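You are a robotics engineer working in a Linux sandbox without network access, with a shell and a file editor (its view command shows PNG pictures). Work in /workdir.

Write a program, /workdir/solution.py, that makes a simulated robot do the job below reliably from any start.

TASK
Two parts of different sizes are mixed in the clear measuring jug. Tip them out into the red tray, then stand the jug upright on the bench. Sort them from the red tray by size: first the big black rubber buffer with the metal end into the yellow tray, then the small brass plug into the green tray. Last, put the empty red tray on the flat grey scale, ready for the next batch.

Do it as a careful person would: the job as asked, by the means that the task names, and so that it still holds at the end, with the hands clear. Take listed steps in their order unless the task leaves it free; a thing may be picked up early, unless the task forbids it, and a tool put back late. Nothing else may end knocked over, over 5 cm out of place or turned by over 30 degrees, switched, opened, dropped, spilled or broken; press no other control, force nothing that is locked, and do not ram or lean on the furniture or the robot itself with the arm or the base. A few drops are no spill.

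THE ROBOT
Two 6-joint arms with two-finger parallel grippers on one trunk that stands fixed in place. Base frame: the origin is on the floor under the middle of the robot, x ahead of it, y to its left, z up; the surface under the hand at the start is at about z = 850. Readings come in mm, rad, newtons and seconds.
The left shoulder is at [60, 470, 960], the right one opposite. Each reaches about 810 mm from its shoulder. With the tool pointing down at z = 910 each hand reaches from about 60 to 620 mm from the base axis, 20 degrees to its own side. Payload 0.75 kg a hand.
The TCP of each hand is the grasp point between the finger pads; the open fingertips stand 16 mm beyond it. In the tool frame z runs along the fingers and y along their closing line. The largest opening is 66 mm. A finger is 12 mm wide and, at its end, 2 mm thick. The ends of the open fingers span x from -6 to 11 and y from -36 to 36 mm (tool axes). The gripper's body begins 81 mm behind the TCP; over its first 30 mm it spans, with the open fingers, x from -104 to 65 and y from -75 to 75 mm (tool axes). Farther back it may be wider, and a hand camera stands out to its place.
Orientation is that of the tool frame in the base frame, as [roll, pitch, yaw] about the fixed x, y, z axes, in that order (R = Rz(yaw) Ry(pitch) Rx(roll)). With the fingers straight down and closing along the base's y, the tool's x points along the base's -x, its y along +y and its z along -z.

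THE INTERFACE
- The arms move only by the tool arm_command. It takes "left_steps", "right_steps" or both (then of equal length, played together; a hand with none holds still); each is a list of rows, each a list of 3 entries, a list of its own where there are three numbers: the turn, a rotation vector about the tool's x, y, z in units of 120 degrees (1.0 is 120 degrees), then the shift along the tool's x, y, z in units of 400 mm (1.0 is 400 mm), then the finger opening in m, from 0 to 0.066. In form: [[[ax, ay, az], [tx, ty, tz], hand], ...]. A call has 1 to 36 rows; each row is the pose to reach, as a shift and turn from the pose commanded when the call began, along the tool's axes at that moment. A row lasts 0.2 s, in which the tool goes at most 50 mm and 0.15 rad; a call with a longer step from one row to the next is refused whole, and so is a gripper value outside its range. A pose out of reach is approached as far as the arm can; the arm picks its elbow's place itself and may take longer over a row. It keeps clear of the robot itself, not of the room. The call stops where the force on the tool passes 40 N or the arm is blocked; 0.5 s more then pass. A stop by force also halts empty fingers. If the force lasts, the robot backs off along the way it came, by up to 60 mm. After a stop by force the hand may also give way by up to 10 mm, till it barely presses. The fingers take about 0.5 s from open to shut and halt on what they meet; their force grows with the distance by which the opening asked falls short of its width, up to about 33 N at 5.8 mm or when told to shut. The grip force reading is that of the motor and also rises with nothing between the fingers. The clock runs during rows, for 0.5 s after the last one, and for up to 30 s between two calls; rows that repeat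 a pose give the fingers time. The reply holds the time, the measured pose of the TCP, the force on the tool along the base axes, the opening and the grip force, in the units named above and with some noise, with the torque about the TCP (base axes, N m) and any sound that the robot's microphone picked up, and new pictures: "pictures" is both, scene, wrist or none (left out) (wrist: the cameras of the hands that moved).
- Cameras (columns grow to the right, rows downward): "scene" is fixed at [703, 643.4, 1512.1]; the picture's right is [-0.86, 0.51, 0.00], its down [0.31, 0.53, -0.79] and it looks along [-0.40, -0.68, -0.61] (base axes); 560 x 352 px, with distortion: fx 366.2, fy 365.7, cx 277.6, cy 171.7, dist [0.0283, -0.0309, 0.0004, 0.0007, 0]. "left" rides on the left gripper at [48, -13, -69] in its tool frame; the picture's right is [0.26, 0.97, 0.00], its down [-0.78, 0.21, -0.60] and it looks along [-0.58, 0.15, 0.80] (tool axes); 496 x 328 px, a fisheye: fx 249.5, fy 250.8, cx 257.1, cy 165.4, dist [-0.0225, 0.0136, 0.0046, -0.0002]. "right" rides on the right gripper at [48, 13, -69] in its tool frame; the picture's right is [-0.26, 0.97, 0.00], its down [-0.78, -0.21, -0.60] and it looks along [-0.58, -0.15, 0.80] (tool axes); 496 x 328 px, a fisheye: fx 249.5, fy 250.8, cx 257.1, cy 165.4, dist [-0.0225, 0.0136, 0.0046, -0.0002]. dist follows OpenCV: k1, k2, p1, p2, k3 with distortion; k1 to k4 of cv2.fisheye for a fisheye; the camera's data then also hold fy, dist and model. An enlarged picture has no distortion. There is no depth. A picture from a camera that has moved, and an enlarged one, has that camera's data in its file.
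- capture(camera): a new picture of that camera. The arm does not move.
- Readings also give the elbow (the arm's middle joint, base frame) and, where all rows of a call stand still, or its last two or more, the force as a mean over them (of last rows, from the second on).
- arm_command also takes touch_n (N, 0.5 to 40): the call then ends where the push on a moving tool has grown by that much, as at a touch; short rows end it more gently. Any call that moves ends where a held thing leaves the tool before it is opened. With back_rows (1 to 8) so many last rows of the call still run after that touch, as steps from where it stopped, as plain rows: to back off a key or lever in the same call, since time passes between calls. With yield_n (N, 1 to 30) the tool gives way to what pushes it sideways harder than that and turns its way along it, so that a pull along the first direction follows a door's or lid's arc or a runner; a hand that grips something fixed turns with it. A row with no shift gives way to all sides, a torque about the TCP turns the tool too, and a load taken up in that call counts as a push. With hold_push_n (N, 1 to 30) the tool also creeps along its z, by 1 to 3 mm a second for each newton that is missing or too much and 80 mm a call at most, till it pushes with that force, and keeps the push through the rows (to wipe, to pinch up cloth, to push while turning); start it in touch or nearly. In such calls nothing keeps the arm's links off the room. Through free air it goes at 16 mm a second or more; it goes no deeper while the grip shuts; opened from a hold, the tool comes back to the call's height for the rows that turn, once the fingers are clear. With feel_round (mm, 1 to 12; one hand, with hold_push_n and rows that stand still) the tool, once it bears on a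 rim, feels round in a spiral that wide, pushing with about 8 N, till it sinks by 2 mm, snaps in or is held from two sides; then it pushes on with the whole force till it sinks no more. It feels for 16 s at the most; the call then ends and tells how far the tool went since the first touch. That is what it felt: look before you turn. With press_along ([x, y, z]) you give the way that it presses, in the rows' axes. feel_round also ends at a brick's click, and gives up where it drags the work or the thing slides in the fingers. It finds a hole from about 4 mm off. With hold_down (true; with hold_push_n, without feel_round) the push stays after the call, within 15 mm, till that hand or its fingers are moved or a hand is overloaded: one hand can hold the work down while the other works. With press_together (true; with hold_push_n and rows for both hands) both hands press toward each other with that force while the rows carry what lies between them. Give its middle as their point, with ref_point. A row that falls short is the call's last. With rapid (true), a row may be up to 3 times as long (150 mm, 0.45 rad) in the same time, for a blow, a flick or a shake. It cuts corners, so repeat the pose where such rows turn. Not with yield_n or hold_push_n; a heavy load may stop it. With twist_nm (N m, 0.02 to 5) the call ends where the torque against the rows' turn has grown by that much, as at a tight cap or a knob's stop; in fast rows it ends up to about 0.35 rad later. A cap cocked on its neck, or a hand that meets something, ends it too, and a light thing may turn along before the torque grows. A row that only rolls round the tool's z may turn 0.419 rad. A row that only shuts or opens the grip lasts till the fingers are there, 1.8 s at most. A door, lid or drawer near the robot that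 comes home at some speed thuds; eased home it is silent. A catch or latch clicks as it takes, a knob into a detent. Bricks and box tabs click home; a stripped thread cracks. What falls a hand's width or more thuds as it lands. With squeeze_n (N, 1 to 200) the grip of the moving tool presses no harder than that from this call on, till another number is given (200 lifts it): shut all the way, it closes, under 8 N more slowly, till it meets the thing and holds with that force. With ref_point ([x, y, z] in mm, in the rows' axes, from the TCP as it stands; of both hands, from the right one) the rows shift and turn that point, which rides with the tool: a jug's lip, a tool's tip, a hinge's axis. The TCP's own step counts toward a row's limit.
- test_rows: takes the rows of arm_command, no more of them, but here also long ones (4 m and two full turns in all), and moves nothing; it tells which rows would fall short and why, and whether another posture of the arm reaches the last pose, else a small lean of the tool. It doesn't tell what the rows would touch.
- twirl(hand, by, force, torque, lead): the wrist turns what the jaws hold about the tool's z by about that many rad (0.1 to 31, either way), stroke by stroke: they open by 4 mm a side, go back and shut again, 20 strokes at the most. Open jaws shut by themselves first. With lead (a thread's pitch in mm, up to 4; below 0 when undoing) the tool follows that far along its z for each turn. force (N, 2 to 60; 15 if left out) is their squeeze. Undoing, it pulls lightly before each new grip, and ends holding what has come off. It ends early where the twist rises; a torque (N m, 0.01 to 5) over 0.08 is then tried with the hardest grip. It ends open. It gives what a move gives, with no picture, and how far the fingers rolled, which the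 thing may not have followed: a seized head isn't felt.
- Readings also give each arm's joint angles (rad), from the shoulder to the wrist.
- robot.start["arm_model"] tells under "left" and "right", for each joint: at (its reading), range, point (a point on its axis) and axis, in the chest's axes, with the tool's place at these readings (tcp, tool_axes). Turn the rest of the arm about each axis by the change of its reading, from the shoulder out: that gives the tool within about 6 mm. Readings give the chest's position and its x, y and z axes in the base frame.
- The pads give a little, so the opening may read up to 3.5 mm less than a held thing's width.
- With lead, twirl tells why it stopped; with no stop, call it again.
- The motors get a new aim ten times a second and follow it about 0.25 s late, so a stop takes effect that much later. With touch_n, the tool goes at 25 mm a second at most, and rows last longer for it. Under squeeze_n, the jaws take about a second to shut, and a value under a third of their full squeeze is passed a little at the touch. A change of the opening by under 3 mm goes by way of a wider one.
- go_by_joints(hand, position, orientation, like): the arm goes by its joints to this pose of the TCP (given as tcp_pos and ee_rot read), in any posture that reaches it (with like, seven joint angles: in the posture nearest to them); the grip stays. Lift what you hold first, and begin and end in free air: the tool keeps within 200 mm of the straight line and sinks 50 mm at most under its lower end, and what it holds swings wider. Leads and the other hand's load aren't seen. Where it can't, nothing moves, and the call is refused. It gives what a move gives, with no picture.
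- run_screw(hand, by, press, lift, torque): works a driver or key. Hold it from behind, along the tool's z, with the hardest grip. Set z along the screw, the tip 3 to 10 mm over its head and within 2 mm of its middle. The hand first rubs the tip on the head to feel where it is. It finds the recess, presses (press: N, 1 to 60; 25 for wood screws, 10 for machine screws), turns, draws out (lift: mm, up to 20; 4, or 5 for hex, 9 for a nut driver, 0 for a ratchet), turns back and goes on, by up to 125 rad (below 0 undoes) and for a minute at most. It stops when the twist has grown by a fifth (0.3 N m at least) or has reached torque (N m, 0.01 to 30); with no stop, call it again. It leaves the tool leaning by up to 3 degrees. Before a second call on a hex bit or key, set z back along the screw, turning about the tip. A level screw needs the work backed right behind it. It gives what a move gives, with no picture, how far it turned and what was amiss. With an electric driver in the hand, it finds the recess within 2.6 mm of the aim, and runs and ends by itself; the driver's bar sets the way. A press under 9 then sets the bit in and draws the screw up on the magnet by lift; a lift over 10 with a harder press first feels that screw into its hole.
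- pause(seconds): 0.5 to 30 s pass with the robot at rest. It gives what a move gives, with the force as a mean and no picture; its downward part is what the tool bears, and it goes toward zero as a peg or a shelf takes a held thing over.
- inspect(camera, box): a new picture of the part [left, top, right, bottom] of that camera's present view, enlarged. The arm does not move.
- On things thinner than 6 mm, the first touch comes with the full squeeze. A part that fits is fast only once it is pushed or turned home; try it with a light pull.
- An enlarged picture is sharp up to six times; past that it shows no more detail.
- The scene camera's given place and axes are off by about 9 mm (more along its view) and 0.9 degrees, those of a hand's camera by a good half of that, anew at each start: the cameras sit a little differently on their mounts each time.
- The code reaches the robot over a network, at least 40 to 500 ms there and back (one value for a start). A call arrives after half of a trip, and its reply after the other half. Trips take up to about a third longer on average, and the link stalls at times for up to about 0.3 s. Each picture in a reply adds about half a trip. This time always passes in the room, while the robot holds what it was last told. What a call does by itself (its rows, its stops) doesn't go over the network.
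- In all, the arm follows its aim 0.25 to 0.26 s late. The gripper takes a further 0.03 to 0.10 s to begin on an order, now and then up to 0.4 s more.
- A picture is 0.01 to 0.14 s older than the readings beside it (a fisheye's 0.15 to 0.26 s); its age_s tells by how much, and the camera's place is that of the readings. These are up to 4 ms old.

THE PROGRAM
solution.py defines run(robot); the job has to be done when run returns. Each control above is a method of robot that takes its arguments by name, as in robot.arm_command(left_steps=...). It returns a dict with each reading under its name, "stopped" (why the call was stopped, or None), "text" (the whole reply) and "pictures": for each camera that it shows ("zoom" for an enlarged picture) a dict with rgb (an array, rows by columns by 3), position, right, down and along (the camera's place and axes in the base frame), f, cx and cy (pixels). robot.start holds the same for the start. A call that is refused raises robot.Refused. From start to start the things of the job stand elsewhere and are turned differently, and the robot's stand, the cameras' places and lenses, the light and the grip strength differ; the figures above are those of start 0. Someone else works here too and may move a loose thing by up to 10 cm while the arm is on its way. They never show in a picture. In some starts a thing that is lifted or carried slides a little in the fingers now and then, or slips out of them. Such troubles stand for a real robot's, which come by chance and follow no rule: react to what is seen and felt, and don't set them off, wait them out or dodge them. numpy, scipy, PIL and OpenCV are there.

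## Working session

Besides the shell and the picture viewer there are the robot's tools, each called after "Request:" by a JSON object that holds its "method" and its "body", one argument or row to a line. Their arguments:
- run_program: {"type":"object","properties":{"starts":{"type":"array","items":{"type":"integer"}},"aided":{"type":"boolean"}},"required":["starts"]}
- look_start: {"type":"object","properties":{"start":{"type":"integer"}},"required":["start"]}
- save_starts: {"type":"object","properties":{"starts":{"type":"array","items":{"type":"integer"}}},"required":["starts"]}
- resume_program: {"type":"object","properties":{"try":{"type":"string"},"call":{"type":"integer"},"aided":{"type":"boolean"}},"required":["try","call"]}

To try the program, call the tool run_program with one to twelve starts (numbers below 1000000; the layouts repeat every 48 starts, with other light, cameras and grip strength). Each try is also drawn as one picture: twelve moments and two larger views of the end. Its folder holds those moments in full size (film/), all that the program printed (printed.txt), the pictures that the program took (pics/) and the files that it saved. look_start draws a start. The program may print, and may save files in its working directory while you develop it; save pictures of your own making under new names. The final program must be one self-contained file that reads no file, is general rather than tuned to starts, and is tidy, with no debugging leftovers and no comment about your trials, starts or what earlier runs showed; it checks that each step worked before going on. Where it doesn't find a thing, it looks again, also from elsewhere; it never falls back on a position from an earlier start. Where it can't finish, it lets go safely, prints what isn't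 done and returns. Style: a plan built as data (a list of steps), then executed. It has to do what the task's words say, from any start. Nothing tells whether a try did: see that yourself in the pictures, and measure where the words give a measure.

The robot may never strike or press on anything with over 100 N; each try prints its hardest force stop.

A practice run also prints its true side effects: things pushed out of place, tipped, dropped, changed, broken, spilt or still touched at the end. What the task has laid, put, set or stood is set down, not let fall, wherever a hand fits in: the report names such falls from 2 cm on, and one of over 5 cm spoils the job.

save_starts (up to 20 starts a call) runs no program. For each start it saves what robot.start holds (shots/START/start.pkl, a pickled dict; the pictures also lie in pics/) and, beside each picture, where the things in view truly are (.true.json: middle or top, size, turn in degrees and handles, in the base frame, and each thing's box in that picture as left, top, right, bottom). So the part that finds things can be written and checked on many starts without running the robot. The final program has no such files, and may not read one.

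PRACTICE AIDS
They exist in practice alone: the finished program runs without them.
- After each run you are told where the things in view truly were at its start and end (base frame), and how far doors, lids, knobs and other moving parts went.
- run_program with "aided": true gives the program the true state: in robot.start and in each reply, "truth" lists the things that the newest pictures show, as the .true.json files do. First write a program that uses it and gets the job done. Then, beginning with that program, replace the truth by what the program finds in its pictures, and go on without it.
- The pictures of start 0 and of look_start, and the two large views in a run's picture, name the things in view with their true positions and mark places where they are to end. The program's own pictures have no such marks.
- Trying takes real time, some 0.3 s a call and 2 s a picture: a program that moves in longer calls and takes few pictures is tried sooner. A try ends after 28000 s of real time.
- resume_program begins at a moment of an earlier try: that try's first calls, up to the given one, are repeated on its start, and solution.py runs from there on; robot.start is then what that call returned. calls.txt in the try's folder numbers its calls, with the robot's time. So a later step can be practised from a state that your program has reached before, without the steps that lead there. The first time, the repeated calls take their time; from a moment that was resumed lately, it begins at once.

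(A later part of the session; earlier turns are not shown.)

View /workdir/dev/sc0.png

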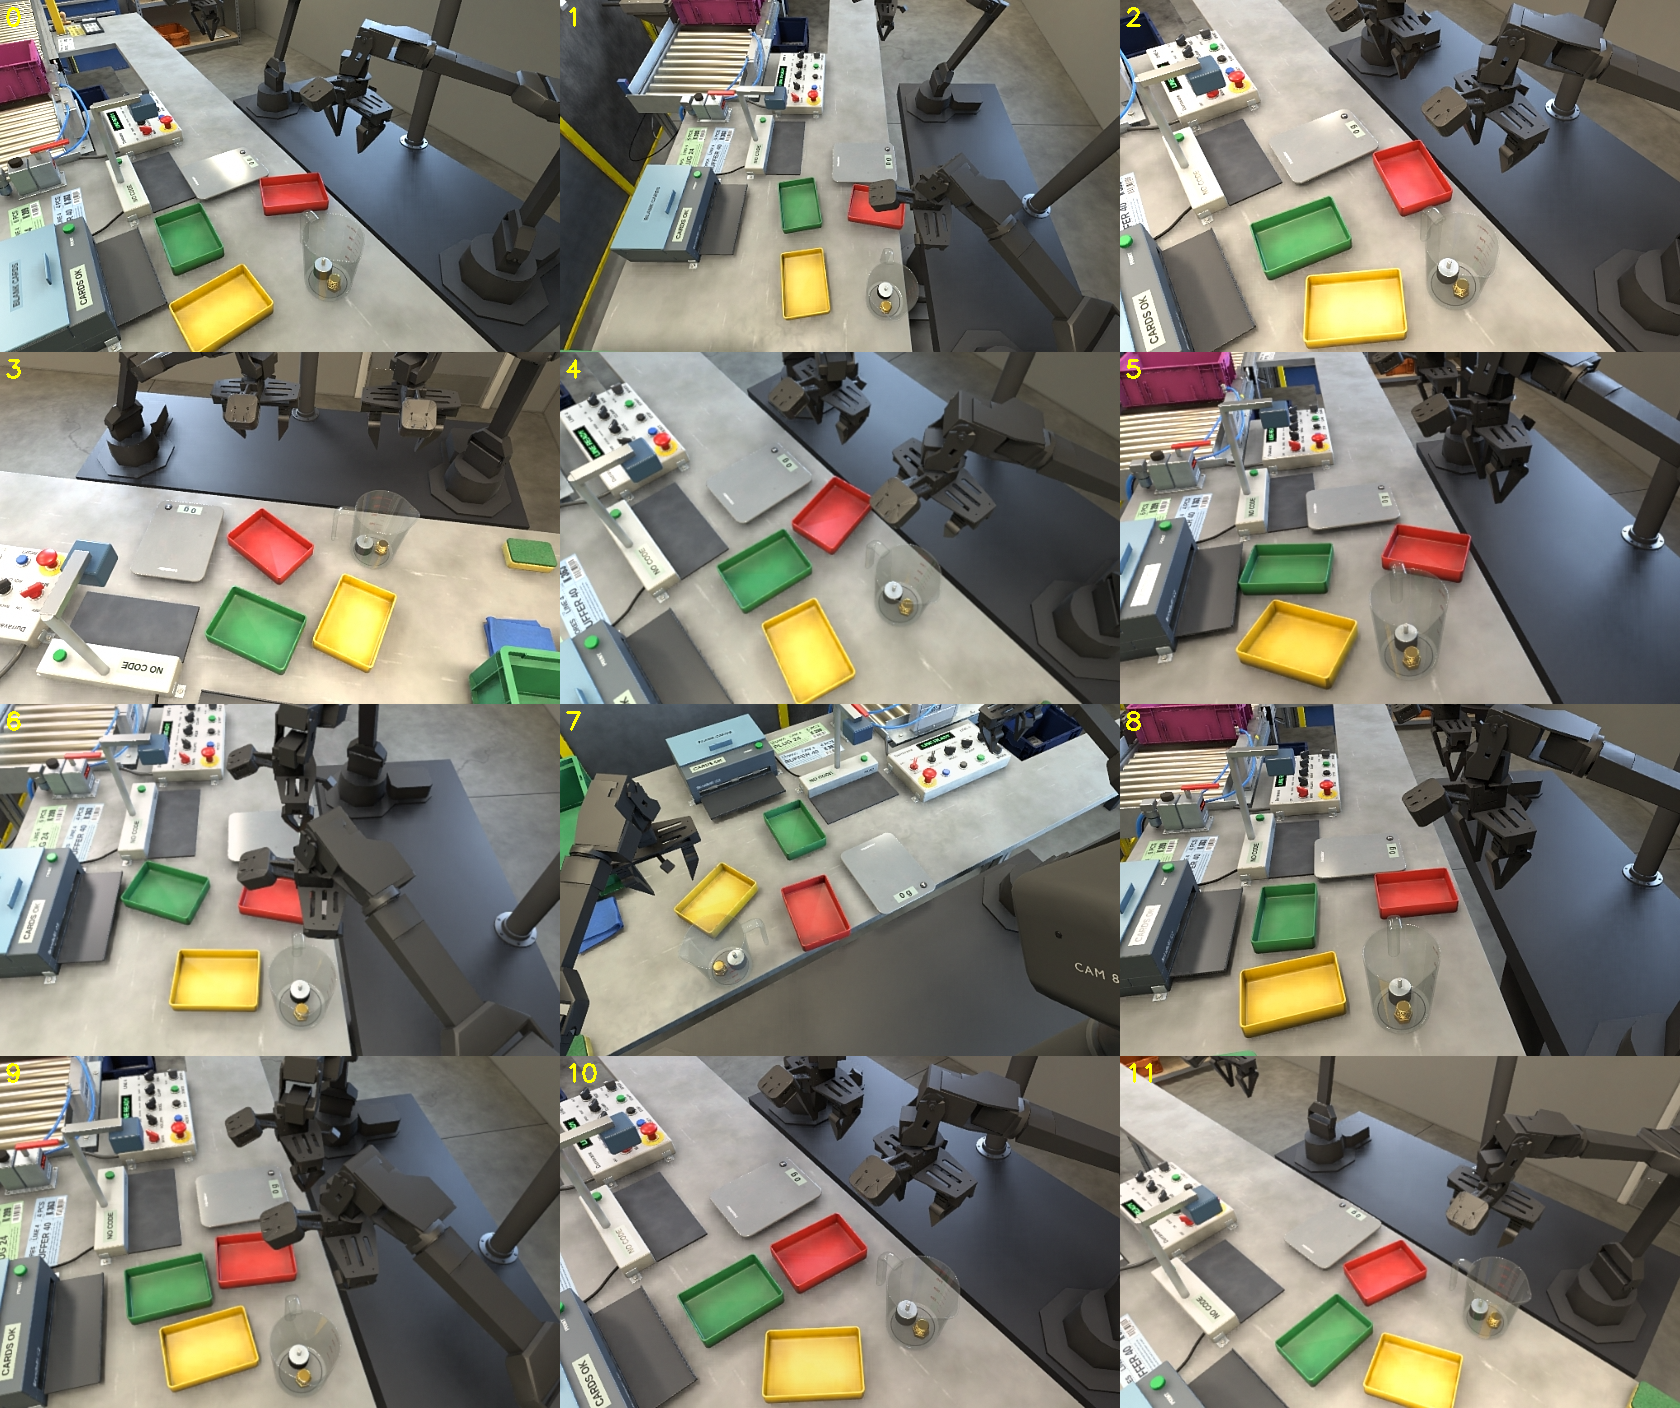

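```bash
cd /workdir; cat > dev/lay2.py <<'E'
import pickle, json, numpy as np, cv2
print('i | jug x y yaw | red | other | other | scale pan| top | Rhand')
for i in range(48):
    s=pickle.load(open(f'shots/{i}/start.pkl','rb'))
    th={}
    for c in ['scene','left','right']:
        for t in json.load(open(f'shots/{i}/pics/000_{c}.true.json'))['things']:
            k=(t['name'],tuple(t.get('centre',t.get('top'))))
            th[k]=t
    g=lambda n:[ (int(k[1][0]),int(k[1][1]),int(t['yaw'] or 0)) for k,t in sorted(th.items()) if t['name']==n]
    oth=[(t['name'],k[1]) for k,t in th.items() if 'moves' not in t and t['name'] not in('measuring jug','parts tray','flat scale','flat scale pan','packing top','rubber buffer','brass plug')]
    print(i,g('measuring jug'),g('parts tray'),g('flat scale pan'),g('packing top'),int(s['right_tcp_pos'][1]),oth)
E
python dev/lay2.py; grep -h -E "brass|rubber|jug|tray|scale" dev/lay.txt | sed -E 's/\(.*\) //; s/yaw.*tilt/tilt/; s/\[\[.*//' | sort | uniq -c
```

```text
i | jug x y yaw | red | other | other | scale pan| top | Rhand
0 [(374, 285, -90)] [(297, 39, 157), (592, 40, -93), (599, 254, -175)] [(432, -150, -90)] [(600, 145, -90)] -470 []
1 [(310, 285, -90)] [(316, 26, 170), (527, 261, 99), (561, 22, 101)] [(368, -150, -90)] [(650, 145, -90)] -470 []
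2 [(353, 235, -90)] [(278, 0, -100), (530, 197, 152), (547, 12, 173)] [(411, -200, -90)] [(600, 95, -90)] -64 []
3 [(320, 194, -90)] [(350, -27, 56), (510, 173, -18), (556, -21, -106)] [(378, -241, -90)] [(600, 95, -90)] -53 []
4 [(320, 174, -90)] [(286, -63, 14), (491, -47, -5), (528, 148, 78)] [(378, -261, -90)] [(600, 95, -90)] -76 []
5 [(394, 185, -90)] [(299, -30, 152), (573, 145, 149), (588, -46, 168)] [(452, -250, -90)] [(600, 45, -90)] -109 []
6 [(286, 135, -90)] [(312, -106, -15), (451, 94, -4), (575, -132, -22)] [(344, -300, -90)] [(600, -5, -90)] -99 []
7 [(253, 235, -90)] [(276, 20, -8), (427, 213, 118), (540, -54, -1)] [(311, -200, -90)] [(600, 95, -90)] -470 []
8 [(431, 285, -90)] [(358, 20, 180), (615, 252, -172), (635, 55, 88)] [(489, -150, -90)] [(650, 145, -90)] -55 []
9 [(320, 172, -90)] [(361, -69, 175), (485, 112, -175), (554, -35, -177)] [(378, -263, -90)] [(600, 95, -90)] -70 []
10 [(320, 224, -90)] [(363, 1, -6), (515, 189, 144), (562, -15, 178)] [(378, -211, -90)] [(600, 45, -90)] -53 [('microfibre cloth', (515.0, 444.0, 862.0))]
11 [(277, 285, -90)] [(332, 49, 162), (487, 263, -67), (546, 73, 178)] [(335, -150, -90)] [(600, 145, -90)] -470 []
12 [(266, 235, -90)] [(277, 11, 175), (420, 188, 89), (565, -17, 154)] [(324, -200, -90)] [(600, 95, -90)] -470 []
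13 [(320, 282, -90)] [(327, 31, -169), (523, 185, 92), (581, -43, 10)] [(378, -153, -90)] [(600, 95, -90)] -469 []
14 [(373, 235, -90)] [(308, 3, -156), (570, 212, 173), (583, 0, -90)] [(431, -200, -90)] [(600, 95, -90)] -470 []
15 [(361, 235, -90)] [(387, -9, -86), (551, -33, -1), (555, 155, 85)] [(419, -200, -90)] [(600, 95, -90)] -52 []
16 [(256, 235, -90)] [(276, 0, -90), (443, 197, 0), (448, 39, 12)] [(314, -200, -90)] [(600, 95, -90)] -469 []
17 [(445, 285, -90)] [(383, 81, -168), (586, 54, -10), (615, 220, 8)] [(501, -150, -91)] [(650, 145, -90)] -469 []
18 [(384, 235, -90)] [(301, 0, 166), (540, 4, 14), (554, 198, 70)] [(442, -200, -90)] [(600, 95, -90)] -55 []
19 [(320, 201, -90)] [(270, -27, -66), (491, -44, -85), (509, 181, -16)] [(378, -234, -90)] [(600, 95, -90)] -54 [('sponge', (290.0, 566.0, 866.0))]
20 [(288, 235, -90)] [(342, 7, 98), (498, 190, -90), (542, -22, -74)] [(346, -200, -90)] [(600, 95, -90)] -57 [('microfibre cloth', (516.0, 494.0, 862.0)), ('sponge', (258.0, 600.0, 866.0)), ('spray bottle', (510.0, 630.0, 985.0))]
21 [(268, 235, -90)] [(288, 0, -90), (446, 210, 165), (525, -18, -3)] [(326, -200, -90)] [(600, 95, -90)] -469 []
22 [(306, 185, -90)] [(329, -49, -110), (520, 162, 74), (587, -68, -114)] [(364, -250, -90)] [(650, 45, -90)] -76 []
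23 [(408, 185, -90)] [(383, -38, -88), (607, 151, 168), (628, -48, 99)] [(466, -250, -90)] [(650, 45, -90)] -64 []
24 [(300, 235, -90)] [(297, -23, 3), (484, 194, 103), (489, -9, 5)] [(358, -200, -90)] [(600, 95, -90)] -469 []
25 [(366, 285, -90)] [(296, 44, 167), (546, 241, -162), (604, 21, 95)] [(424, -150, -90)] [(600, 145, -90)] -470 []
26 [(320, 202, -90)] [(324, -30, 156), (514, 163, 173), (613, -17, 97)] [(378, -233, -90)] [(600, 95, -90)] -97 []
27 [(288, 285, -90)] [(308, 50, -90), (492, 252, 155), (551, 51, -27)] [(346, -150, -90)] [(600, 145, -90)] -470 []
28 [(279, 235, -90)] [(313, -9, 169), (486, 212, -77), (600, 36, -2)] [(337, -200, -90)] [(600, 95, -90)] -470 []
29 [(254, 235, -90)] [(304, 3, 98), (451, 188, -166), (510, -20, 88)] [(312, -200, -90)] [(600, 95, -90)] -48 []
30 [(320, 176, -90)] [(387, -50, -166), (518, 140, 19), (592, -39, -175)] [(378, -259, -90)] [(600, 95, -90)] -110 [('sponge', (290.0, 541.0, 866.0))]
31 [(375, 135, -90)] [(311, -110, 18), (594, 108, -79), (598, -103, 96)] [(433, -300, -90)] [(600, -5, -90)] -171 []
32 [(351, 185, -90)] [(313, -18, 33), (531, 162, 126), (561, -30, 172)] [(409, -250, -90)] [(600, 45, -90)] -63 [('microfibre cloth', (515.0, 444.0, 862.0))]
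33 [(355, 235, -90)] [(301, 3, 51), (514, -16, 91), (564, 203, 27)] [(413, -200, -90)] [(600, 95, -90)] -470 []
34 [(318, 285, -90)] [(315, 24, -6), (496, 218, 50), (520, 29, -6)] [(376, -150, -90)] [(650, 145, -90)] -470 []
35 [(334, 235, -90)] [(386, -30, -179), (522, 199, 144), (544, 0, -90)] [(392, -200, -90)] [(650, 95, -90)] -58 []
36 [(320, 124, -90)] [(291, -111, 155), (513, 48, 13), (575, -112, 1)] [(378, -311, -90)] [(600, 45, -90)] -133 []
37 [(320, 142, -90)] [(354, -93, -136), (508, 112, 6), (609, -82, 103)] [(378, -293, -90)] [(600, 45, -90)] -90 []
38 [(320, 176, -90)] [(338, -79, 178), (502, 148, -135), (539, -57, -15)] [(378, -259, -90)] [(600, 95, -90)] -61 [('sponge', (290.0, 541.0, 866.0))]
39 [(320, 189, -90)] [(306, -50, -86), (520, 153, 99), (587, -61, 12)] [(378, -246, -90)] [(600, 95, -90)] -71 []
40 [(320, 281, -90)] [(281, 33, 3), (487, 226, 9), (499, 46, 9)] [(378, -154, -90)] [(600, 95, -90)] -49 [('microfibre cloth', (516.0, 494.0, 862.0)), ('spray bottle', (510.0, 630.0, 985.0)), ('sponge', (290.0, 646.0, 866.0))]
41 [(363, 235, -90)] [(355, -3, -34), (565, 202, 118), (581, -16, 180)] [(421, -200, -90)] [(600, 95, -90)] -78 []
42 [(372, 135, -90)] [(392, -100, -90), (572, 100, 89), (612, -116, 97)] [(430, -300, -90)] [(600, -5, -90)] -130 []
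43 [(320, 192, -90)] [(286, -40, 77), (501, 168, -50), (575, -43, -23)] [(378, -243, -90)] [(600, 95, -90)] -73 []
44 [(320, 188, -90)] [(340, -53, 11), (508, 149, 84), (553, -34, -10)] [(378, -247, -90)] [(600, 95, -90)] -59 [('sponge', (290.0, 553.0, 866.0))]
45 [(401, 285, -90)] [(378, 38, -15), (591, 27, 169), (603, 207, -7)] [(459, -150, -90)] [(650, 145, -90)] -469 []
46 [(373, 235, -90)] [(296, 15, -52), (553, -31, -177), (559, 201, 94)] [(431, -200, -90)] [(600, 95, -90)] -470 []
47 [(320, 279, -90)] [(270, 31, -179), (508, 46, 0), (548, 233, 42)] [(378, -156, -90)] [(600, 95, -90)] -469 []
     48      brass plug     [31.0, 27.0, 30.0] tilt 0 
     27      flat scale     [170.0, 220.0, 18.0] tilt 0 
      2      flat scale     [170.0, 220.0, 18.0] tilt 1 
     48      flat scale pan [146.0, 140.0] tilt None 
     48      measuring jug  [173.0, 120.0, 145.0] tilt 0 
    144      parts tray     [170.0, 120.0, 35.0] tilt 0 
     48      rubber buffer  [40.0, 40.0, 50.0] tilt 0 
```

View /workdir/dev/sc1.png

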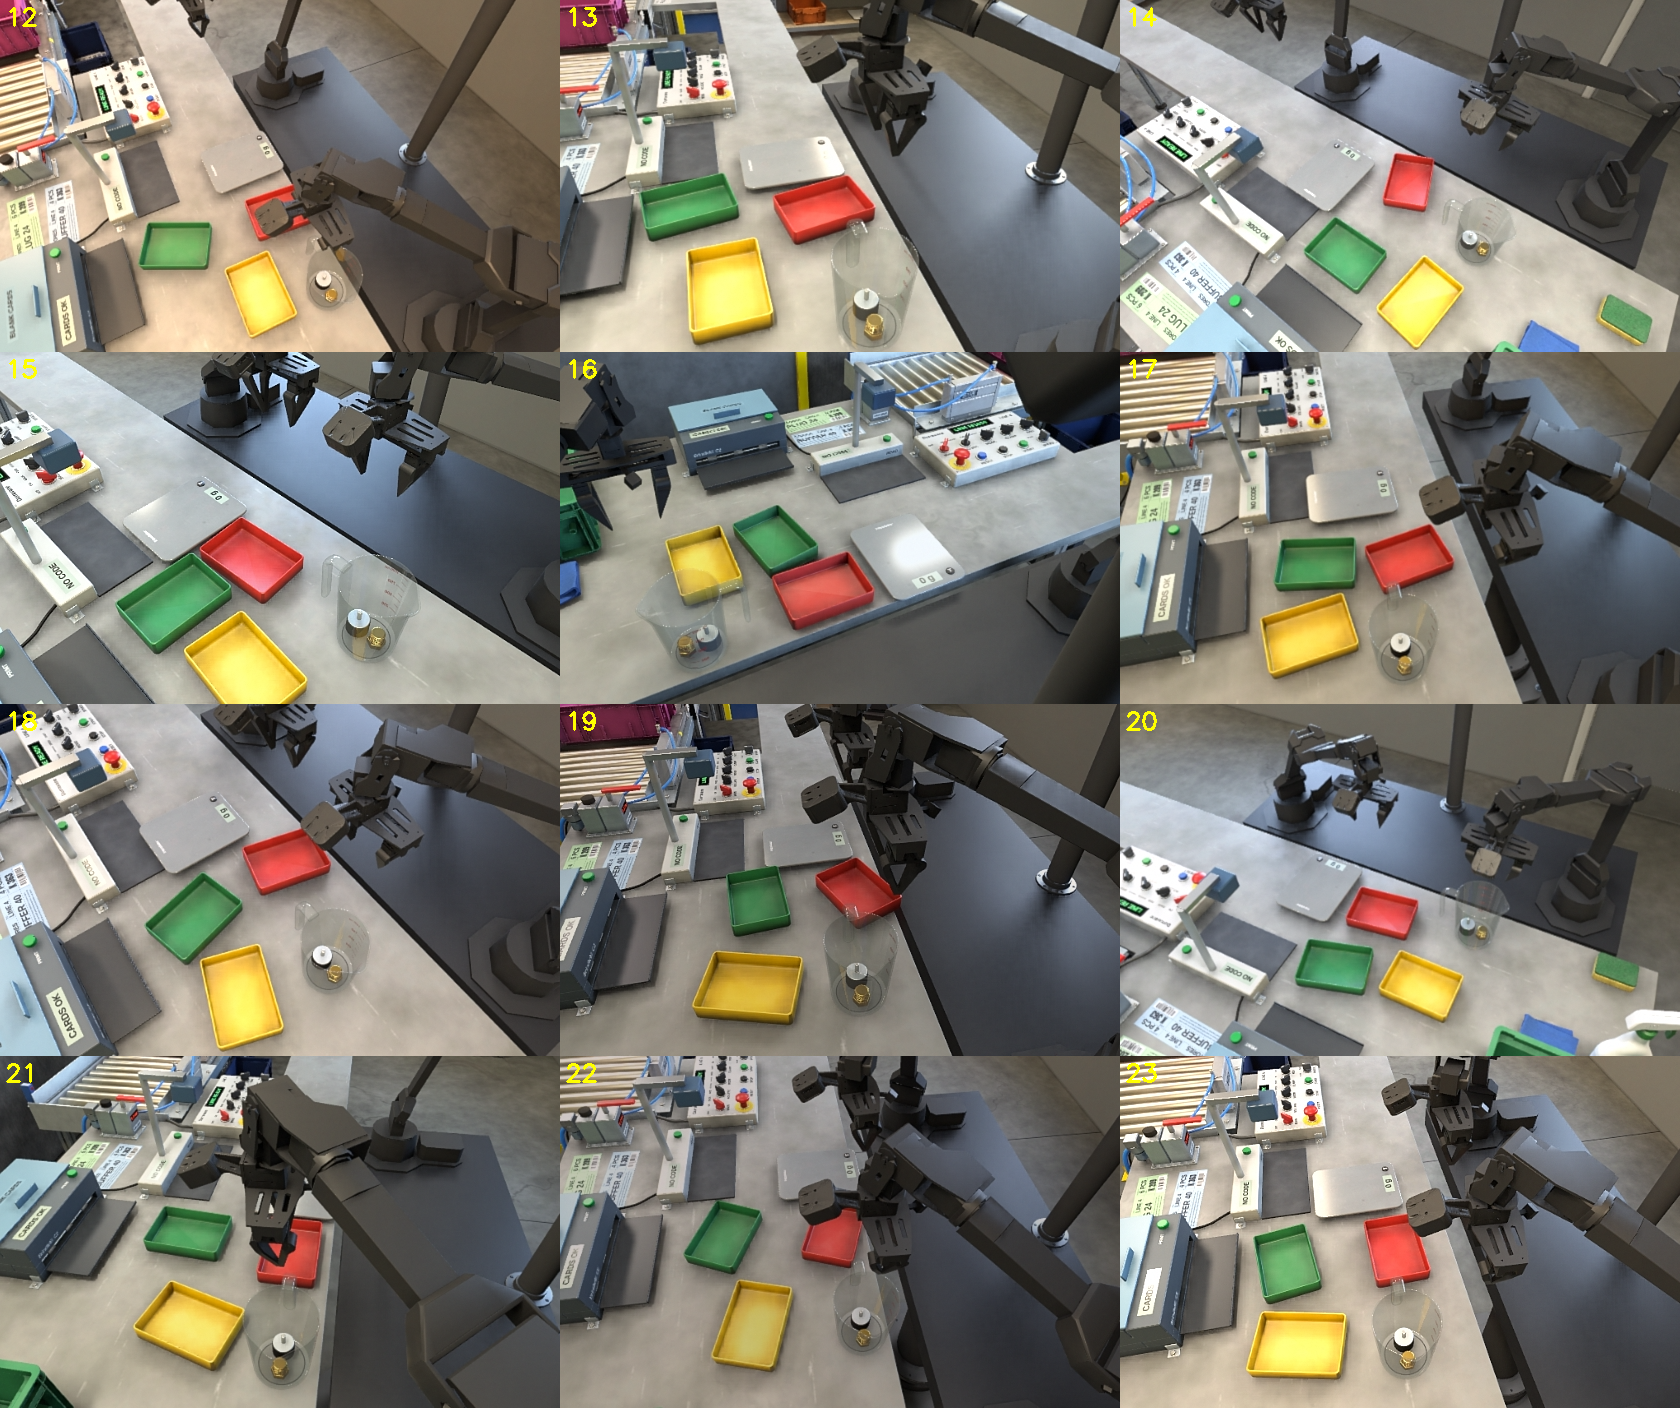

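```bash
cd /workdir; cat > solution.py <<'E'
import numpy as np, pickle
from scipy.spatial.transform import Rotation as Rot
LOG=[]
def pose(r,h):
    T=np.eye(4); T[:3,:3]=Rot.from_euler('xyz',r[h+'_ee_rot']).as_matrix(); T[:3,3]=r[h+'_tcp_pos']; return T
def run(robot):
    s=robot.start
    print(s.keys())
    print(s['truth'] if not isinstance(s['truth'],dict) else s['truth'].keys())
    for box in ([300,180,440,320],[190,10,400,160],[0,110,130,220],[70,150,200,260]):
        r=robot.inspect(camera='scene',box=box); LOG.append(r)
        print(r['text']); print({k:(v if k!='rgb' else v.shape) for k,v in r['pictures']['zoom'].items()})
    r=robot.inspect(camera='left',box=[190,40,370,200]); LOG.append(r)
    print(r['text']); print({k:(v if k!='rgb' else v.shape) for k,v in r['pictures']['zoom'].items()})
    r=robot.arm_command(left_steps=[[[0,0,0],[0,0,0],0.0]]*4,pictures='both'); LOG.append(r)
    print(r['text']); print(r.keys())
    r=robot.inspect(camera='scene',box=[190,10,400,160]); LOG.append(r)
    r=robot.test_rows(left_steps=[[[0,0,0],[-1.5,0,0],0.0]]); print(r)
    pickle.dump(LOG,open('log.pkl','wb'))
E
```

```text
(no output)
```

Request:
{"method": "run_program", "body": {
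  "starts": [15],
  "aided": true
}}

```text
start 15: the program ran to its end; ended at 3 s after 8 calls; force stops 0; side effects: none; picture: runs/004_start15/film.png
truly, at the start (base frame, mm): measuring jug middle [361.0, 235.0, 922.0], turned -90.0 degrees; parts tray middle [387.0, -9.0, 867.0], turned -86.0 degrees; packing top top [600.0, 95.0, 850.0], turned -90.0 degrees; rubber buffer middle [361.0, 230.0, 879.0], turned -90.0 degrees; parts tray middle [555.0, 155.0, 867.0], turned 85.0 degrees; brass plug middle [361.0, 270.0, 869.0], turned -90.0 degrees; parts tray middle [551.0, -33.0, 867.0], turned -1.0 degrees; flat scale pan top [419.0, -200.0, 868.0], turned -90.0 degrees; flat scale middle [401.0, -200.0, 859.0], turned -90.0 degrees; flat scale tare button middle [315.0, -255.0, 869.0], slid to -0.0 (shut 0.0, open 2.0)
truly, at the end (base frame, mm): measuring jug middle [361.0, 235.0, 922.0], turned -90.0 degrees; parts tray middle [387.0, -9.0, 867.0], turned -86.0 degrees; packing top top [600.0, 95.0, 850.0], turned -90.0 degrees; rubber buffer middle [361.0, 230.0, 879.0], turned -90.0 degrees; parts tray middle [555.0, 155.0, 867.0], turned 85.0 degrees; brass plug middle [361.0, 270.0, 869.0], turned -90.0 degrees; parts tray middle [551.0, -33.0, 867.0], turned -1.0 degrees; flat scale pan top [419.0, -200.0, 868.0], turned -90.0 degrees; flat scale middle [401.0, -200.0, 859.0], turned -90.0 degrees; flat scale tare button middle [315.0, -255.0, 869.0], slid to -0.0 (shut 0.0, open 2.0)
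truly, parts that move: flat scale tare button slides from 0 (shut) to 2 (open) mm: -0 at the start, -0 to -0 on the way, -0 at the end
84, 0.0, 2.145, 1.073]
right_elbow: [165.8, -272.4, 1170.5]
left joints allow a turn about the tool's z of: [3.84, -2.094]
chest position: [-0.2, 0.1, 959.9]
chest axes: [[1.0, 0.0, 0.0], [0.0, 1.0, 0.0], [0.0, 0.0, 1.0]]
dict_keys(['stopped', 'text', 'clock', 'left_tcp_pos', 'left_ee_rot', 'left_ft_force', 'left_mean force', 'left_wrist_torque', 'left_finger_gap', 'left_grip_force', 'left_joint angles', 'left_elbow', 'right_tcp_pos', 'right_ee_rot', 'right_ft_force', 'right_mean force', 'right_wrist_torque', 'right_finger_gap', 'right_grip_force', 'right_joint angles', 'right_elbow', "left joints allow a turn about the tool's z of", 'chest position', 'chest axes', 'truth', 'pictures'])
{'stopped': None, 'text': 'left hand would fall short: row 1 (row 1: joint 5 at its end (1 is at the shoulder); short by 456.0 mm and 0.0 rad; no clear posture reaches the last pose from here)', 'left hand would fall short': 'row 1 (row 1: joint 5 at its end (1 is at the shoulder); short by 456.0 mm and 0.0 rad; no clear posture reaches the last pose from here)', 'truth': [{'name': 'measuring jug', 'centre': [361.0, 235.0, 922.0], 'size': [173.0, 120.0, 145.0], 'yaw': -90.0, 'tilt': 0, 'foot_top_z': [850.0, 995.0], 'handles': [[361.0, 155.0, 930.0]]}, {'name': 'parts tray', 'centre': [387.0, -9.0, 867.0], 'size': [170.0, 120.0, 35.0], 'yaw': -86.0, 'tilt': 0, 'foot_top_z': [850.0, 885.0]}, {'name': 'packing top', 'top': [600.0, 95.0, 850.0], 'size': [1200.0, 780.0], 'yaw': -90.0}, {'name': 'rubber buffer', 'centre': [361.0, 230.0, 879.0], 'size': [40.0, 40.0, 50.0], 'yaw': -90.0, 'tilt': 0, 'foot_top_z': [854.0, 904.0]}, {'name': 'parts tray', 'centre': [555.0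, 155.0, 867.0], 'size': [170.0, 120.0, 35.0], 'yaw': 85.0, 'tilt': 0, 'foot_top_z': [850.0, 885.0]}, {'name': 'brass plug', 'centre': [361.0, 270.0, 869.0], 'size': [31.0, 27.0, 30.0], 'yaw': -90.0, 'tilt': 0, 'foot_top_z': [854.0, 884.0]}, {'name': 'parts tray', 'centre': [551.0, -33.0, 867.0], 'size': [170.0, 120.0, 35.0], 'yaw': -1.0, 'tilt': 0, 'foot_top_z': [850.0, 885.0]}, {'name': 'flat scale pan', 'top': [419.0, -200.0, 868.0], 'size': [146.0, 140.0], 'yaw': -90.0}, {'name': 'flat scale', 'centre': [401.0, -200.0, 859.0], 'size': [170.0, 220.0, 18.0], 'yaw': -90.0, 'tilt': 0, 'foot_top_z': [850.0, 868.0]}, {'name': 'flat scale tare button', 'centre': [315.0, -255.0, 869.0], 'handles': [[315.0, -255.0, 871.0]], 'moves': 'slides', 'axis': [0.0, 0.0, -1.0], 'now': -0.0, 'shut_open': [0.0, 2.0]}], 'pictures': {}}
```

```bash
cd /workdir; ls -R runs/004_start15; cat runs/004_start15/calls.txt; grep -v "^\[{" runs/004_start15/printed.txt | cut -c1-400 | head -70
```

```text
runs/004_start15:
calls.txt
film
film.png
log.pkl
pics
printed.txt
solution.py

runs/004_start15/film:
00_0s.png
01_0s.png
02_0s.png
03_2s.png
04_2s.png
05_2s.png
06_2s.png
07_2s.png
08_2s.png
09_3s.png
10_3s.png
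11_3s.png

runs/004_start15/pics:
000_left.json
000_left.png
000_right.json
000_right.png
000_scene.json
000_scene.png
001_zoom.json
001_zoom.png
002_zoom.json
002_zoom.png
003_zoom.json
003_zoom.png
004_zoom.json
004_zoom.png
005_zoom.json
005_zoom.png
006_left.json
006_left.png
006_scene.json
006_scene.png
007_zoom.json
007_zoom.png
1 0.1 s inspect
2 0.2 s inspect
3 0.3 s inspect
4 0.4 s inspect
5 0.5 s inspect
6 2.3 s arm_command
7 2.4 s inspect
8 2.5 s test_rows
dict_keys(['stopped', 'text', 'clock', 'left_tcp_pos', 'left_ee_rot', 'left_ft_force', 'left_wrist_torque', 'left_finger_gap', 'left_grip_force', 'left_joint angles', 'left_elbow', 'right_tcp_pos', 'right_ee_rot', 'right_ft_force', 'right_wrist_torque', 'right_finger_gap', 'right_grip_force', 'right_joint angles', 'right_elbow', 'chest position', 'chest axes', 'truth', 'pictures', 'arm_model'])
2.50 times; it has an f, cx and cy of its own
{'position': array([ 783.1,  459.2, 1562.8]), 'right': array([-0.6973,  0.7168,  0.    ]), 'down': array([ 0.5107,  0.4969, -0.7016]), 'along': array([-0.5029, -0.4892, -0.7126]), 'f': 1193.8, 'cx': 49.3, 'cy': -20.9, 'age_s': 0.029, 'rgb': (350, 560, 3)}
2.34 times; it has an f, cx and cy of its own
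{'position': array([ 783.1,  459.2, 1562.8]), 'right': array([-0.6973,  0.7168,  0.    ]), 'down': array([ 0.5107,  0.4969, -0.7016]), 'along': array([-0.5029, -0.4892, -0.7126]), 'f': 1114.0, 'cx': 239.5, 'cy': 377.3, 'age_s': 0.029, 'rgb': (350, 560, 3)}
3.18 times; it has an f, cx and cy of its own
{'position': array([ 783.1,  459.2, 1562.8]), 'right': array([-0.6973,  0.7168,  0.    ]), 'down': array([ 0.5107,  0.4969, -0.7016]), 'along': array([-0.5029, -0.4892, -0.7126]), 'f': 1518.4, 'cx': 920.0, 'cy': 196.2, 'age_s': 0.019, 'rgb': (350, 560, 3)}
3.18 times; it has an f, cx and cy of its own
{'position': array([ 783.1,  459.2, 1562.8]), 'right': array([-0.6973,  0.7168,  0.    ]), 'down': array([ 0.5107,  0.4969, -0.7016]), 'along': array([-0.5029, -0.4892, -0.7126]), 'f': 1516.1, 'cx': 732.1, 'cy': 69.1, 'age_s': 0.019, 'rgb': (350, 560, 3)}
2.35 times; it has an f, cx and cy of its own
{'position': array([ 253.5,  174.5, 1201.3]), 'right': array([-0.2549,  0.9669,  0.0101]), 'down': array([0.7793, 0.1992, 0.5942]), 'along': array([ 0.5726,  0.1593, -0.8042]), 'f': 586.1, 'cx': 178.2, 'cy': 379.3, 'age_s': 0.21, 'rgb': (496, 496, 3)}
clock: 2.3
left_tcp_pos: [300.9, 188.6, 1131.3]
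left_ee_rot: [3.133, -0.005, 3.141]
left_ft_force: [-0.5, 2.1, -0.9]
left_mean force: [-0.85, 1.4, -1.06]
left_wrist_torque: [-0.05, 0.04, -0.07]
left_finger_gap: 0.0
left_grip_force: 16.7
left_joint angles: [0.864, 0.077, 0.0, 1.236, -0.002, 1.84, 0.862]
left_elbow: [116.0, 406.0, 1252.2]
right_tcp_pos: [286.4, -51.2, 1127.0]
right_ee_rot: [-3.13, -0.007, -3.141]
right_ft_force: [7.8, 15.4, 10.0]
right_mean force: [8.87, 16.37, 10.87]
right_wrist_torque: [-0.32, 0.19, 0.01]
right_finger_gap: 66.2
right_grip_force: 0.0
right_joint angles: [1.075, 0.628, 0.0, 0.384, 0.0, 2.145, 1.073]
right_elbow: [165.8, -272.4, 1170.5]
left joints allow a turn about the tool's z of: [3.84, -2.094]
chest position: [-0.2, 0.1, 959.9]
chest axes: [[1.0, 0.0, 0.0], [0.0, 1.0, 0.0], [0.0, 0.0, 1.0]]
dict_keys(['stopped', 'text', 'clock', 'left_tcp_pos', 'left_ee_rot', 'left_ft_force', 'left_mean force', 'left_wrist_torque', 'left_finger_gap', 'left_grip_force', 'left_joint angles', 'left_elbow', 'right_tcp_pos', 'right_ee_rot', 'right_ft_force', 'right_mean force', 'right_wrist_torque', 'right_finger_gap', 'right_grip_force', 'right_joint angles', 'right_elbow', "left joints allow a turn abou
{'stopped': None, 'text': 'left hand would fall short: row 1 (row 1: joint 5 at its end (1 is at the shoulder); short by 456.0 mm and 0.0 rad; no clear posture reaches the last pose from here)', 'left hand would fall short': 'row 1 (row 1: joint 5 at its end (1 is at the shoulder); short by 456.0 mm and 0.0 rad; no clear posture reaches the last pose from here)', 'truth': [{'name': 'measuring jug'
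```

```bash
cd /workdir; cat > dev/mont.py <<'E'
import sys, cv2, numpy as np
def mont(files, out, cols=3, W=560, H=None, label=True):
    ims=[]
    for f in files:
        im=cv2.imread(f) if isinstance(f,str) else f
        im=cv2.resize(im,(W,int(im.shape[0]*W/im.shape[1])),interpolation=cv2.INTER_AREA if im.shape[1]>W else cv2.INTER_CUBIC)
        if label and isinstance(f,str): cv2.putText(im,f.split('/')[-1][:-4],(3,14),0,0.5,(0,255,255),1)
        ims.append(im)
    rows=[]
    for i in range(0,len(ims),cols):
        r=ims[i:i+cols]; h=max(x.shape[0] for x in r)
        r=[np.pad(x,((0,h-x.shape[0]),(0,0),(0,0))) for x in r]
        while len(r)<cols: r.append(np.zeros_like(r[0]))
        rows.append(np.hstack(r))
    cv2.imwrite(out,np.vstack(rows))
if __name__=='__main__':
    mont(sys.argv[4:],sys.argv[1],int(sys.argv[2]),int(sys.argv[3]))
E
P=runs/004_start15/pics; python dev/mont.py dev/m.png 3 560 $P/001_zoom.png $P/002_zoom.png $P/007_zoom.png $P/005_zoom.png $P/000_left.png $P/006_left.png
```

```text
(no output)
```

View /workdir/dev/m.png

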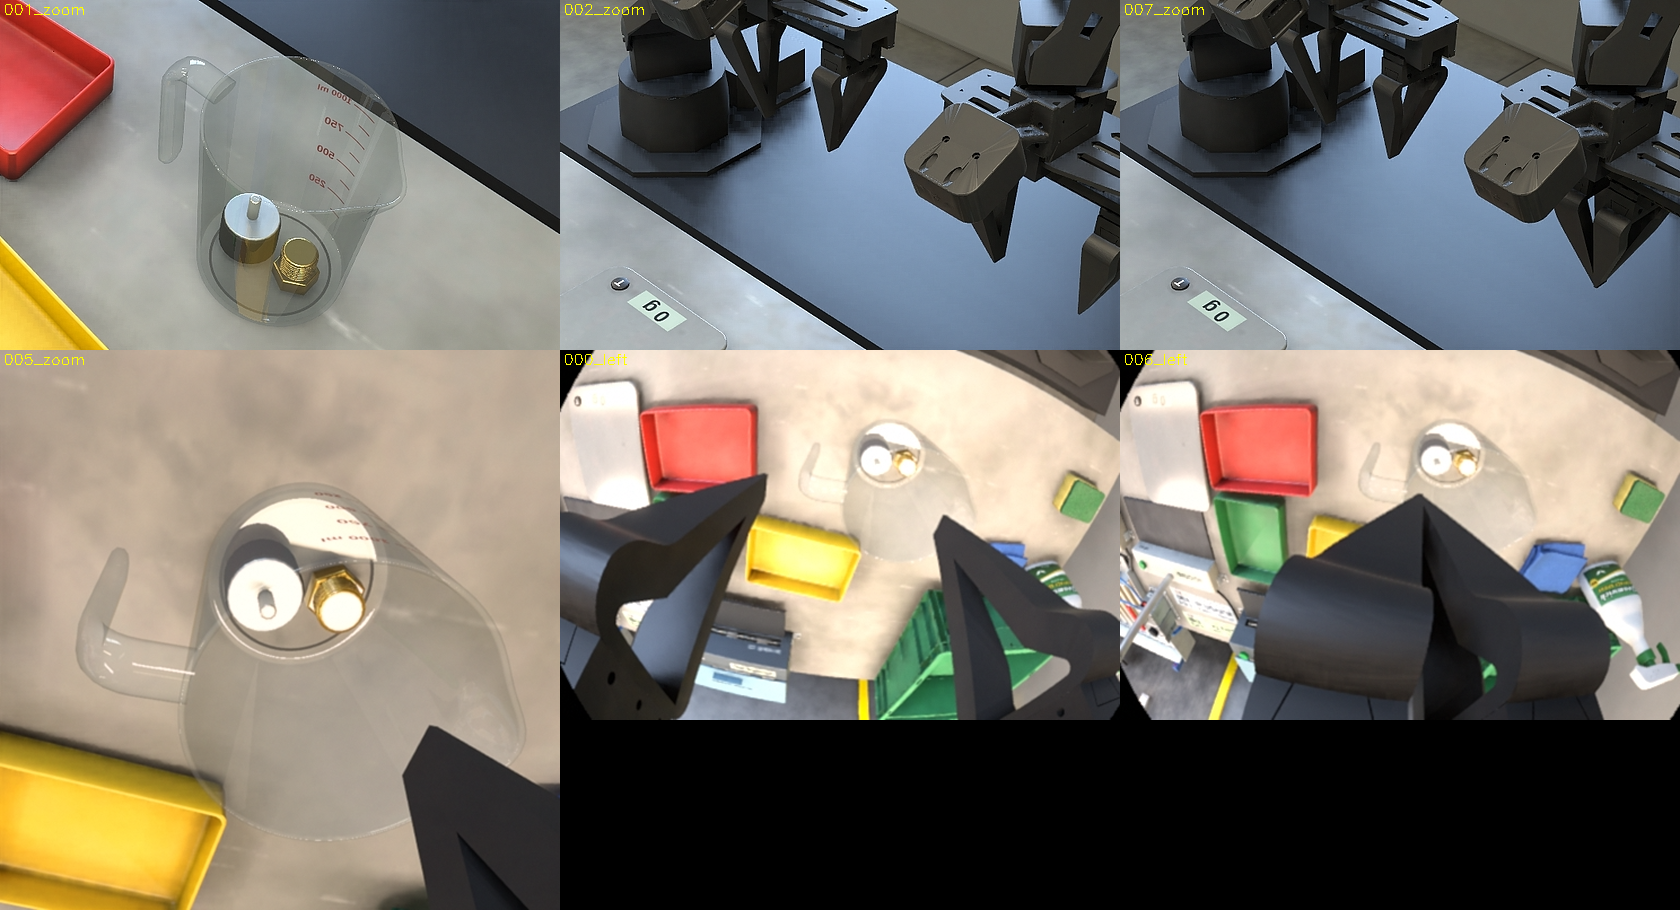

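```bash
cd /workdir; cat > dev/base.py <<'E'
import numpy as np, pickle, cv2
from scipy.spatial.transform import Rotation as Rot
def rv(v): return Rot.from_rotvec(v).as_matrix()
def Rx(a): return rv([a,0,0])
def Ry(a): return rv([0,a,0])
def Rz(a): return rv([0,0,a])
def TT(R=None,p=None):
    T=np.eye(4)
    if R is not None: T[:3,:3]=R
    if p is not None: T[:3,3]=p
    return T
inv=np.linalg.inv
def pose(r,h): return TT(Rot.from_euler('xyz',r[h+'_ee_rot']).as_matrix(),r[h+'_tcp_pos'])
SIDE={'left':1,'right':-1}
UP=np.hypot(300,60); BEND=np.arctan2(60,300)
LO=np.array([-3.054,-1.815,0.035,-3.054,-1.8326,-3.054]); HI=np.array([3.054,1.2217,3.1067,3.054,2.199,3.054])
def joints(r,h): return np.array(r[h+'_joint angles'])[[0,1,3,4,5,6]]
def fk(h,q,all=False):
    s=-SIDE[h]
    S=np.array([60,470.*SIDE[h],960])
    R1=Rz(s*q[0]); R2=R1@Ry(q[1]); E=S+R2@[60,0,300]
    R3=R2@Ry(q[2]); W=E+R3@[0,0,300]
    R4=R3@Rz(s*q[3]); R5=R4@Ry(q[4]); R6=R5@Rz(s*q[5])
    T=TT(R6,W+R6@[0,0,200])
    if all: return T,[S,S,E,W,W,W],[s*R1[:,2],R2[:,1],R3[:,1],s*R4[:,2],R5[:,1],s*R6[:,2]]
    return T
def ik(h,T):
    s=-SIDE[h]
    W=T[:3,3]-200*T[:3,2]-[60,470.*SIDE[h],960]
    d=np.linalg.norm(W); r=np.hypot(W[0],W[1])
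    c=(d*d-UP*UP-300**2)/(2*UP*300)
    if abs(c)>1: return []
    e=np.arccos(c); q1=np.arctan2(W[1],W[0])
    q2=np.arctan2(r,W[2])-np.arctan2(300*np.sin(e),UP+300*np.cos(e))-BEND
    q3=e+BEND
    M=(Rz(q1)@Ry(q2+q3)).T@T[:3,:3]
    out=[]
    for sg in (1,-1):
        q5=sg*np.arccos(np.clip(M[2,2],-1,1)); q4=np.arctan2(sg*M[1,2],sg*M[0,2]); q6=np.arctan2(sg*M[2,1],-sg*M[2,0])
        q=np.array([s*q1,q2,q3,s*q4,q5,s*q6])
        if (q>=LO).all() and (q<=HI).all(): out.append(q)
    return out
def tool(head,pitch,roll=0):
    "heading of lean, lean from straight down, roll about z"
    return Rz(head)@Ry(np.pi-pitch)@Rz(roll)
def rows_between(A,B,step=40,turn=0.12):
    v=Rot.from_matrix(A[:3,:3].T@B[:3,:3]).as_rotvec()
    n=int(max(1,np.ceil(np.linalg.norm(B[:3,3]-A[:3,3])/step),np.ceil(np.linalg.norm(v)/turn)))
    return [TT(A[:3,:3]@rv(v*k/n),A[:3,3]+(B[:3,3]-A[:3,3])*k/n) for k in range(1,n+1)]
def row(C,T,gap):
    D=inv(C)@T
    return [list(Rot.from_matrix(D[:3,:3]).as_rotvec()/np.radians(120)),list(D[:3,3]/400),float(gap)/1000]
def rays(pic,uv):
    uv=np.asarray(uv,float).reshape(-1,2)
    x=(uv[:,0]-pic['cx'])/pic['f']; y=(uv[:,1]-pic['cy'])/pic.get('fy',pic['f'])
    m=pic.get('model')
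    if m=='fisheye':
        k=pic['dist']; td=np.hypot(x,y)+1e-12; t=td.copy()
        for _ in range(6): t=td/(1+k[0]*t**2+k[1]*t**4+k[2]*t**6+k[3]*t**8)
        return np.c_[np.sin(t)*x/td,np.sin(t)*y/td,np.cos(t)]
    if m=='radial':
        p=cv2.undistortPoints(np.c_[x,y][:,None],np.eye(3),np.array(pic['dist']))[:,0]; x,y=p.T
    d=np.c_[x,y,np.ones_like(x)]
    return d/np.linalg.norm(d,axis=1,keepdims=True)
def campose(pic):
    u,_,v=np.linalg.svd(np.c_[pic['right'],pic['down'],pic['along']])
    return TT(u@v,pic['position'])
def project(pic,C,P):
    c=(np.asarray(P,float).reshape(-1,3)-C[:3,3])@C[:3,:3]
    m=pic.get('model')
    if m=='fisheye':
        k=pic['dist']; r=np.hypot(c[:,0],c[:,1])+1e-12; t=np.arctan2(r,c[:,2])
        td=t*(1+k[0]*t**2+k[1]*t**4+k[2]*t**6+k[3]*t**8); x=c[:,0]*td/r; y=c[:,1]*td/r
    else:
        z=np.maximum(c[:,2],1e-3); x=c[:,0]/z; y=c[:,1]/z
        if m=='radial':
            k1,k2,p1,p2,k3=pic['dist']; r2=np.minimum(x*x+y*y,2); g=1+k1*r2+k2*r2**2+k3*r2**3
            x,y=x*g+2*p1*x*y+p2*(r2+2*x*x),y*g+p1*(r2+2*y*y)+2*p2*x*y
    return np.c_[x*pic['f']+pic['cx'],y*pic.get('fy',pic['f'])+pic['cy']]
E
cd dev; python - <<'E'
from base import *
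np.set_printoptions(precision=3,suppress=True,linewidth=160)
for i in (0,2,15,31):
    s=pickle.load(open(f'../shots/{i}/start.pkl','rb'))
    for h in ('left','right'):
        q=joints(s,h); T=pose(s,h)
        D=inv(T)@fk(h,q); print(i,h,D[:3,3],Rot.from_matrix(D[:3,:3]).as_rotvec(),ik(h,T)[0]-q, (inv(T)@campose(s['pictures'][h]))[:3,3])
print(tool(0,0)); print(tool(0,0.5))
for i in range(0,48,4):
    s=pickle.load(open(f'../shots/{i}/start.pkl','rb'))
    print(s['chest position'],[ (p['f'],p['cx'],p['cy'],p['rgb'].shape) for p in s['pictures'].values()])
E
```

```text
0 left [-0.639 -0.539  0.742] [-0.001  0.001  0.001] [ 0.    -0.003  0.001  0.001  0.     0.001] [ 48.308 -12.217 -69.65 ]
0 right [-0.251  0.103  0.443] [ 0.     0.002 -0.001] [-0.001 -0.002 -0.     0.    -0.001  0.   ] [ 48.149  12.859 -70.585]
2 left [-0.349  0.126  0.426] [-0.001  0.003  0.001] [ 0.002 -0.002  0.001 -0.001 -0.002  0.002] [ 48.066 -13.118 -69.553]
2 right [-0.101  0.411  0.433] [ 0.     0.001 -0.002] [ 0.    -0.003  0.003 -0.001 -0.001  0.002] [ 47.956  12.438 -70.197]
15 left [-0.031 -0.153  0.304] [-0.001  0.001 -0.   ] [-0.    -0.001  0.001  0.    -0.001 -0.   ] [ 47.727 -13.576 -69.881]
15 right [-0.07   0.386  0.307] [ 0.     0.001 -0.001] [ 0.    -0.005  0.008 -0.001 -0.004  0.001] [ 48.033  12.335 -70.374]
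31 left [ 0.472 -0.759  0.31 ] [0.001 0.001 0.003] [-0.001 -0.001  0.001 -0.002  0.     0.001] [ 46.966 -12.468 -69.622]
31 right [-0.301  0.41   0.811] [ 0.002  0.001 -0.   ] [-0.    -0.003  0.001  0.    -0.001 -0.   ] [ 47.546  12.715 -70.375]
[[-1.  0.  0.]
 [ 0.  1.  0.]
 [-0.  0. -1.]]
[[-0.878  0.     0.479]
 [ 0.     1.     0.   ]
 [-0.479  0.    -0.878]]
[-0.0, -0.1, 960.0] [(366.2, 277.6, 171.7, (352, 560, 3)), (249.5, 257.1, 165.4, (328, 496, 3)), (249.5, 257.1, 165.4, (328, 496, 3))]
[-0.0, -0.0, 960.1] [(416.2, 277.6, 171.7, (352, 560, 3)), (249.5, 257.1, 165.4, (328, 496, 3)), (249.5, 257.1, 165.4, (328, 496, 3))]
[0.0, -0.1, 959.9] [(435.5, 277.6, 171.7, (352, 560, 3)), (249.5, 257.1, 165.4, (328, 496, 3)), (249.5, 257.1, 165.4, (328, 496, 3))]
[0.1, -0.0, 960.1] [(344.6, 277.6, 171.7, (352, 560, 3)), (249.5, 257.1, 165.4, (328, 496, 3)), (249.5, 257.1, 165.4, (328, 496, 3))]
[-0.0, -0.0, 960.0] [(472.1, 277.6, 171.7, (352, 560, 3)), (249.5, 257.1, 165.4, (328, 496, 3)), (249.5, 257.1, 165.4, (328, 496, 3))]
[0.1, -0.1, 960.1] [(477.1, 277.6, 171.7, (352, 560, 3)), (249.5, 257.1, 165.4, (328, 496, 3)), (249.5, 257.1, 165.4, (328, 496, 3))]
[0.1, 0.0, 960.1] [(395.9, 277.6, 171.7, (352, 560, 3)), (249.5, 257.1, 165.4, (328, 496, 3)), (249.5, 257.1, 165.4, (328, 496, 3))]
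[-0.0, 0.1, 960.1] [(477.1, 277.6, 171.7, (352, 560, 3)), (249.5, 257.1, 165.4, (328, 496, 3)), (249.5, 257.1, 165.4, (328, 496, 3))]
[0.2, -0.0, 960.1] [(477.1, 277.6, 171.7, (352, 560, 3)), (249.5, 257.1, 165.4, (328, 496, 3)), (249.5, 257.1, 165.4, (328, 496, 3))]
[0.1, 0.1, 959.8] [(424.2, 277.6, 171.7, (352, 560, 3)), (249.5, 257.1, 165.4, (328, 496, 3)), (249.5, 257.1, 165.4, (328, 496, 3))]
[0.0, -0.2, 960.0] [(471.1, 277.6, 171.7, (352, 560, 3)), (249.5, 257.1, 165.4, (328, 496, 3)), (249.5, 257.1, 165.4, (328, 496, 3))]
[0.2, -0.1, 960.1] [(419.2, 277.6, 171.7, (352, 560, 3)), (249.5, 257.1, 165.4, (328, 496, 3)), (249.5, 257.1, 165.4, (328, 496, 3))]
```

```bash
cd /workdir; cat > dev/x1.py <<'E'
LOG=[]
class R:
    def __init__(s,robot):
        s.robot=robot; s.r=robot.start; s.C={h:pose(s.r,h) for h in SIDE}; s.gap={h:66 for h in SIDE}
    def path(s,h,T):
        A=s.C[h]; q0=min(ik(h,A),key=lambda q:abs(q-joints(s.r,h)).sum()); q1=min(ik(h,T),key=lambda q:abs(q-q0).sum())
        for n in range(1,100):
            P=[A]+[fk(h,q0+(q1-q0)*k/n) for k in range(1,n+1)]
            if all(len(rows_between(a,b))==1 for a,b in zip(P,P[1:])): return P[1:]
    def play(s,h,P,**kw):
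        while P:
            a,P=P[:36],P[36:]
            r=s.robot.arm_command(**{h+'_steps':[row(s.C[h],T,s.gap[h]) for T in a]},**kw)
            s.C[h]=a[-1]; s.r=r
            if r['stopped']: print('STOP',r['stopped'])
        return r
    def go(s,h,T,**kw):
        P=s.path(h,T); r=s.play(h,P+[T,T],**kw)
        D=inv(T)@pose(r,h)
        print(h,np.round(T[:3,3]),'err',np.round(pose(r,h)[:3,3]-T[:3,3],1),np.round(np.degrees(Rot.from_matrix(D[:3,:3]).as_rotvec()),1),'F',r[h+'_ft_force'],r['clock'])
        r['cmd']=T; r['hand']=h
        return r
def run(robot):
    B=R(robot); rng=np.random.default_rng(1)
    LOG.append(robot.start)
    B.go('right',TT(tool(0,0),[300,-470,1150]))
    n=0
    while n<36:
        p=np.array([rng.uniform(300,560),rng.uniform(-80,130),rng.uniform(1010,1080)])
        hd=np.arctan2(p[1]-470,p[0]-60)
        Rm=tool(hd,rng.uniform(-0.1,0.5),rng.uniform(-1.4,1.4))
        T=TT(Rm,p)
        if not [q for q in ik('left',T) if abs(q[3])<1.5 and q[2]>0.5]: continue
        Cc=T@inv(pose(robot.start,'left'))@campose(robot.start['pictures']['left'])
        uv=project(robot.start['pictures']['left'],Cc,[t['centre'] for t in robot.start['truth'] if t['name']=='parts tray'])
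        if ((uv[:,1]>30)&(uv[:,1]<130)&(uv[:,0]>80)&(uv[:,0]<420)).sum()<1: continue
        LOG.append(B.go('left',T,pictures='wrist')); n+=1
        if n%9==0: LOG.append(robot.inspect(camera='left',box=[130,0,370,180]))
    pickle.dump(LOG,open('log.pkl','wb'))
E
cat dev/base.py dev/x1.py > solution.py
```

```text
(no output)
```

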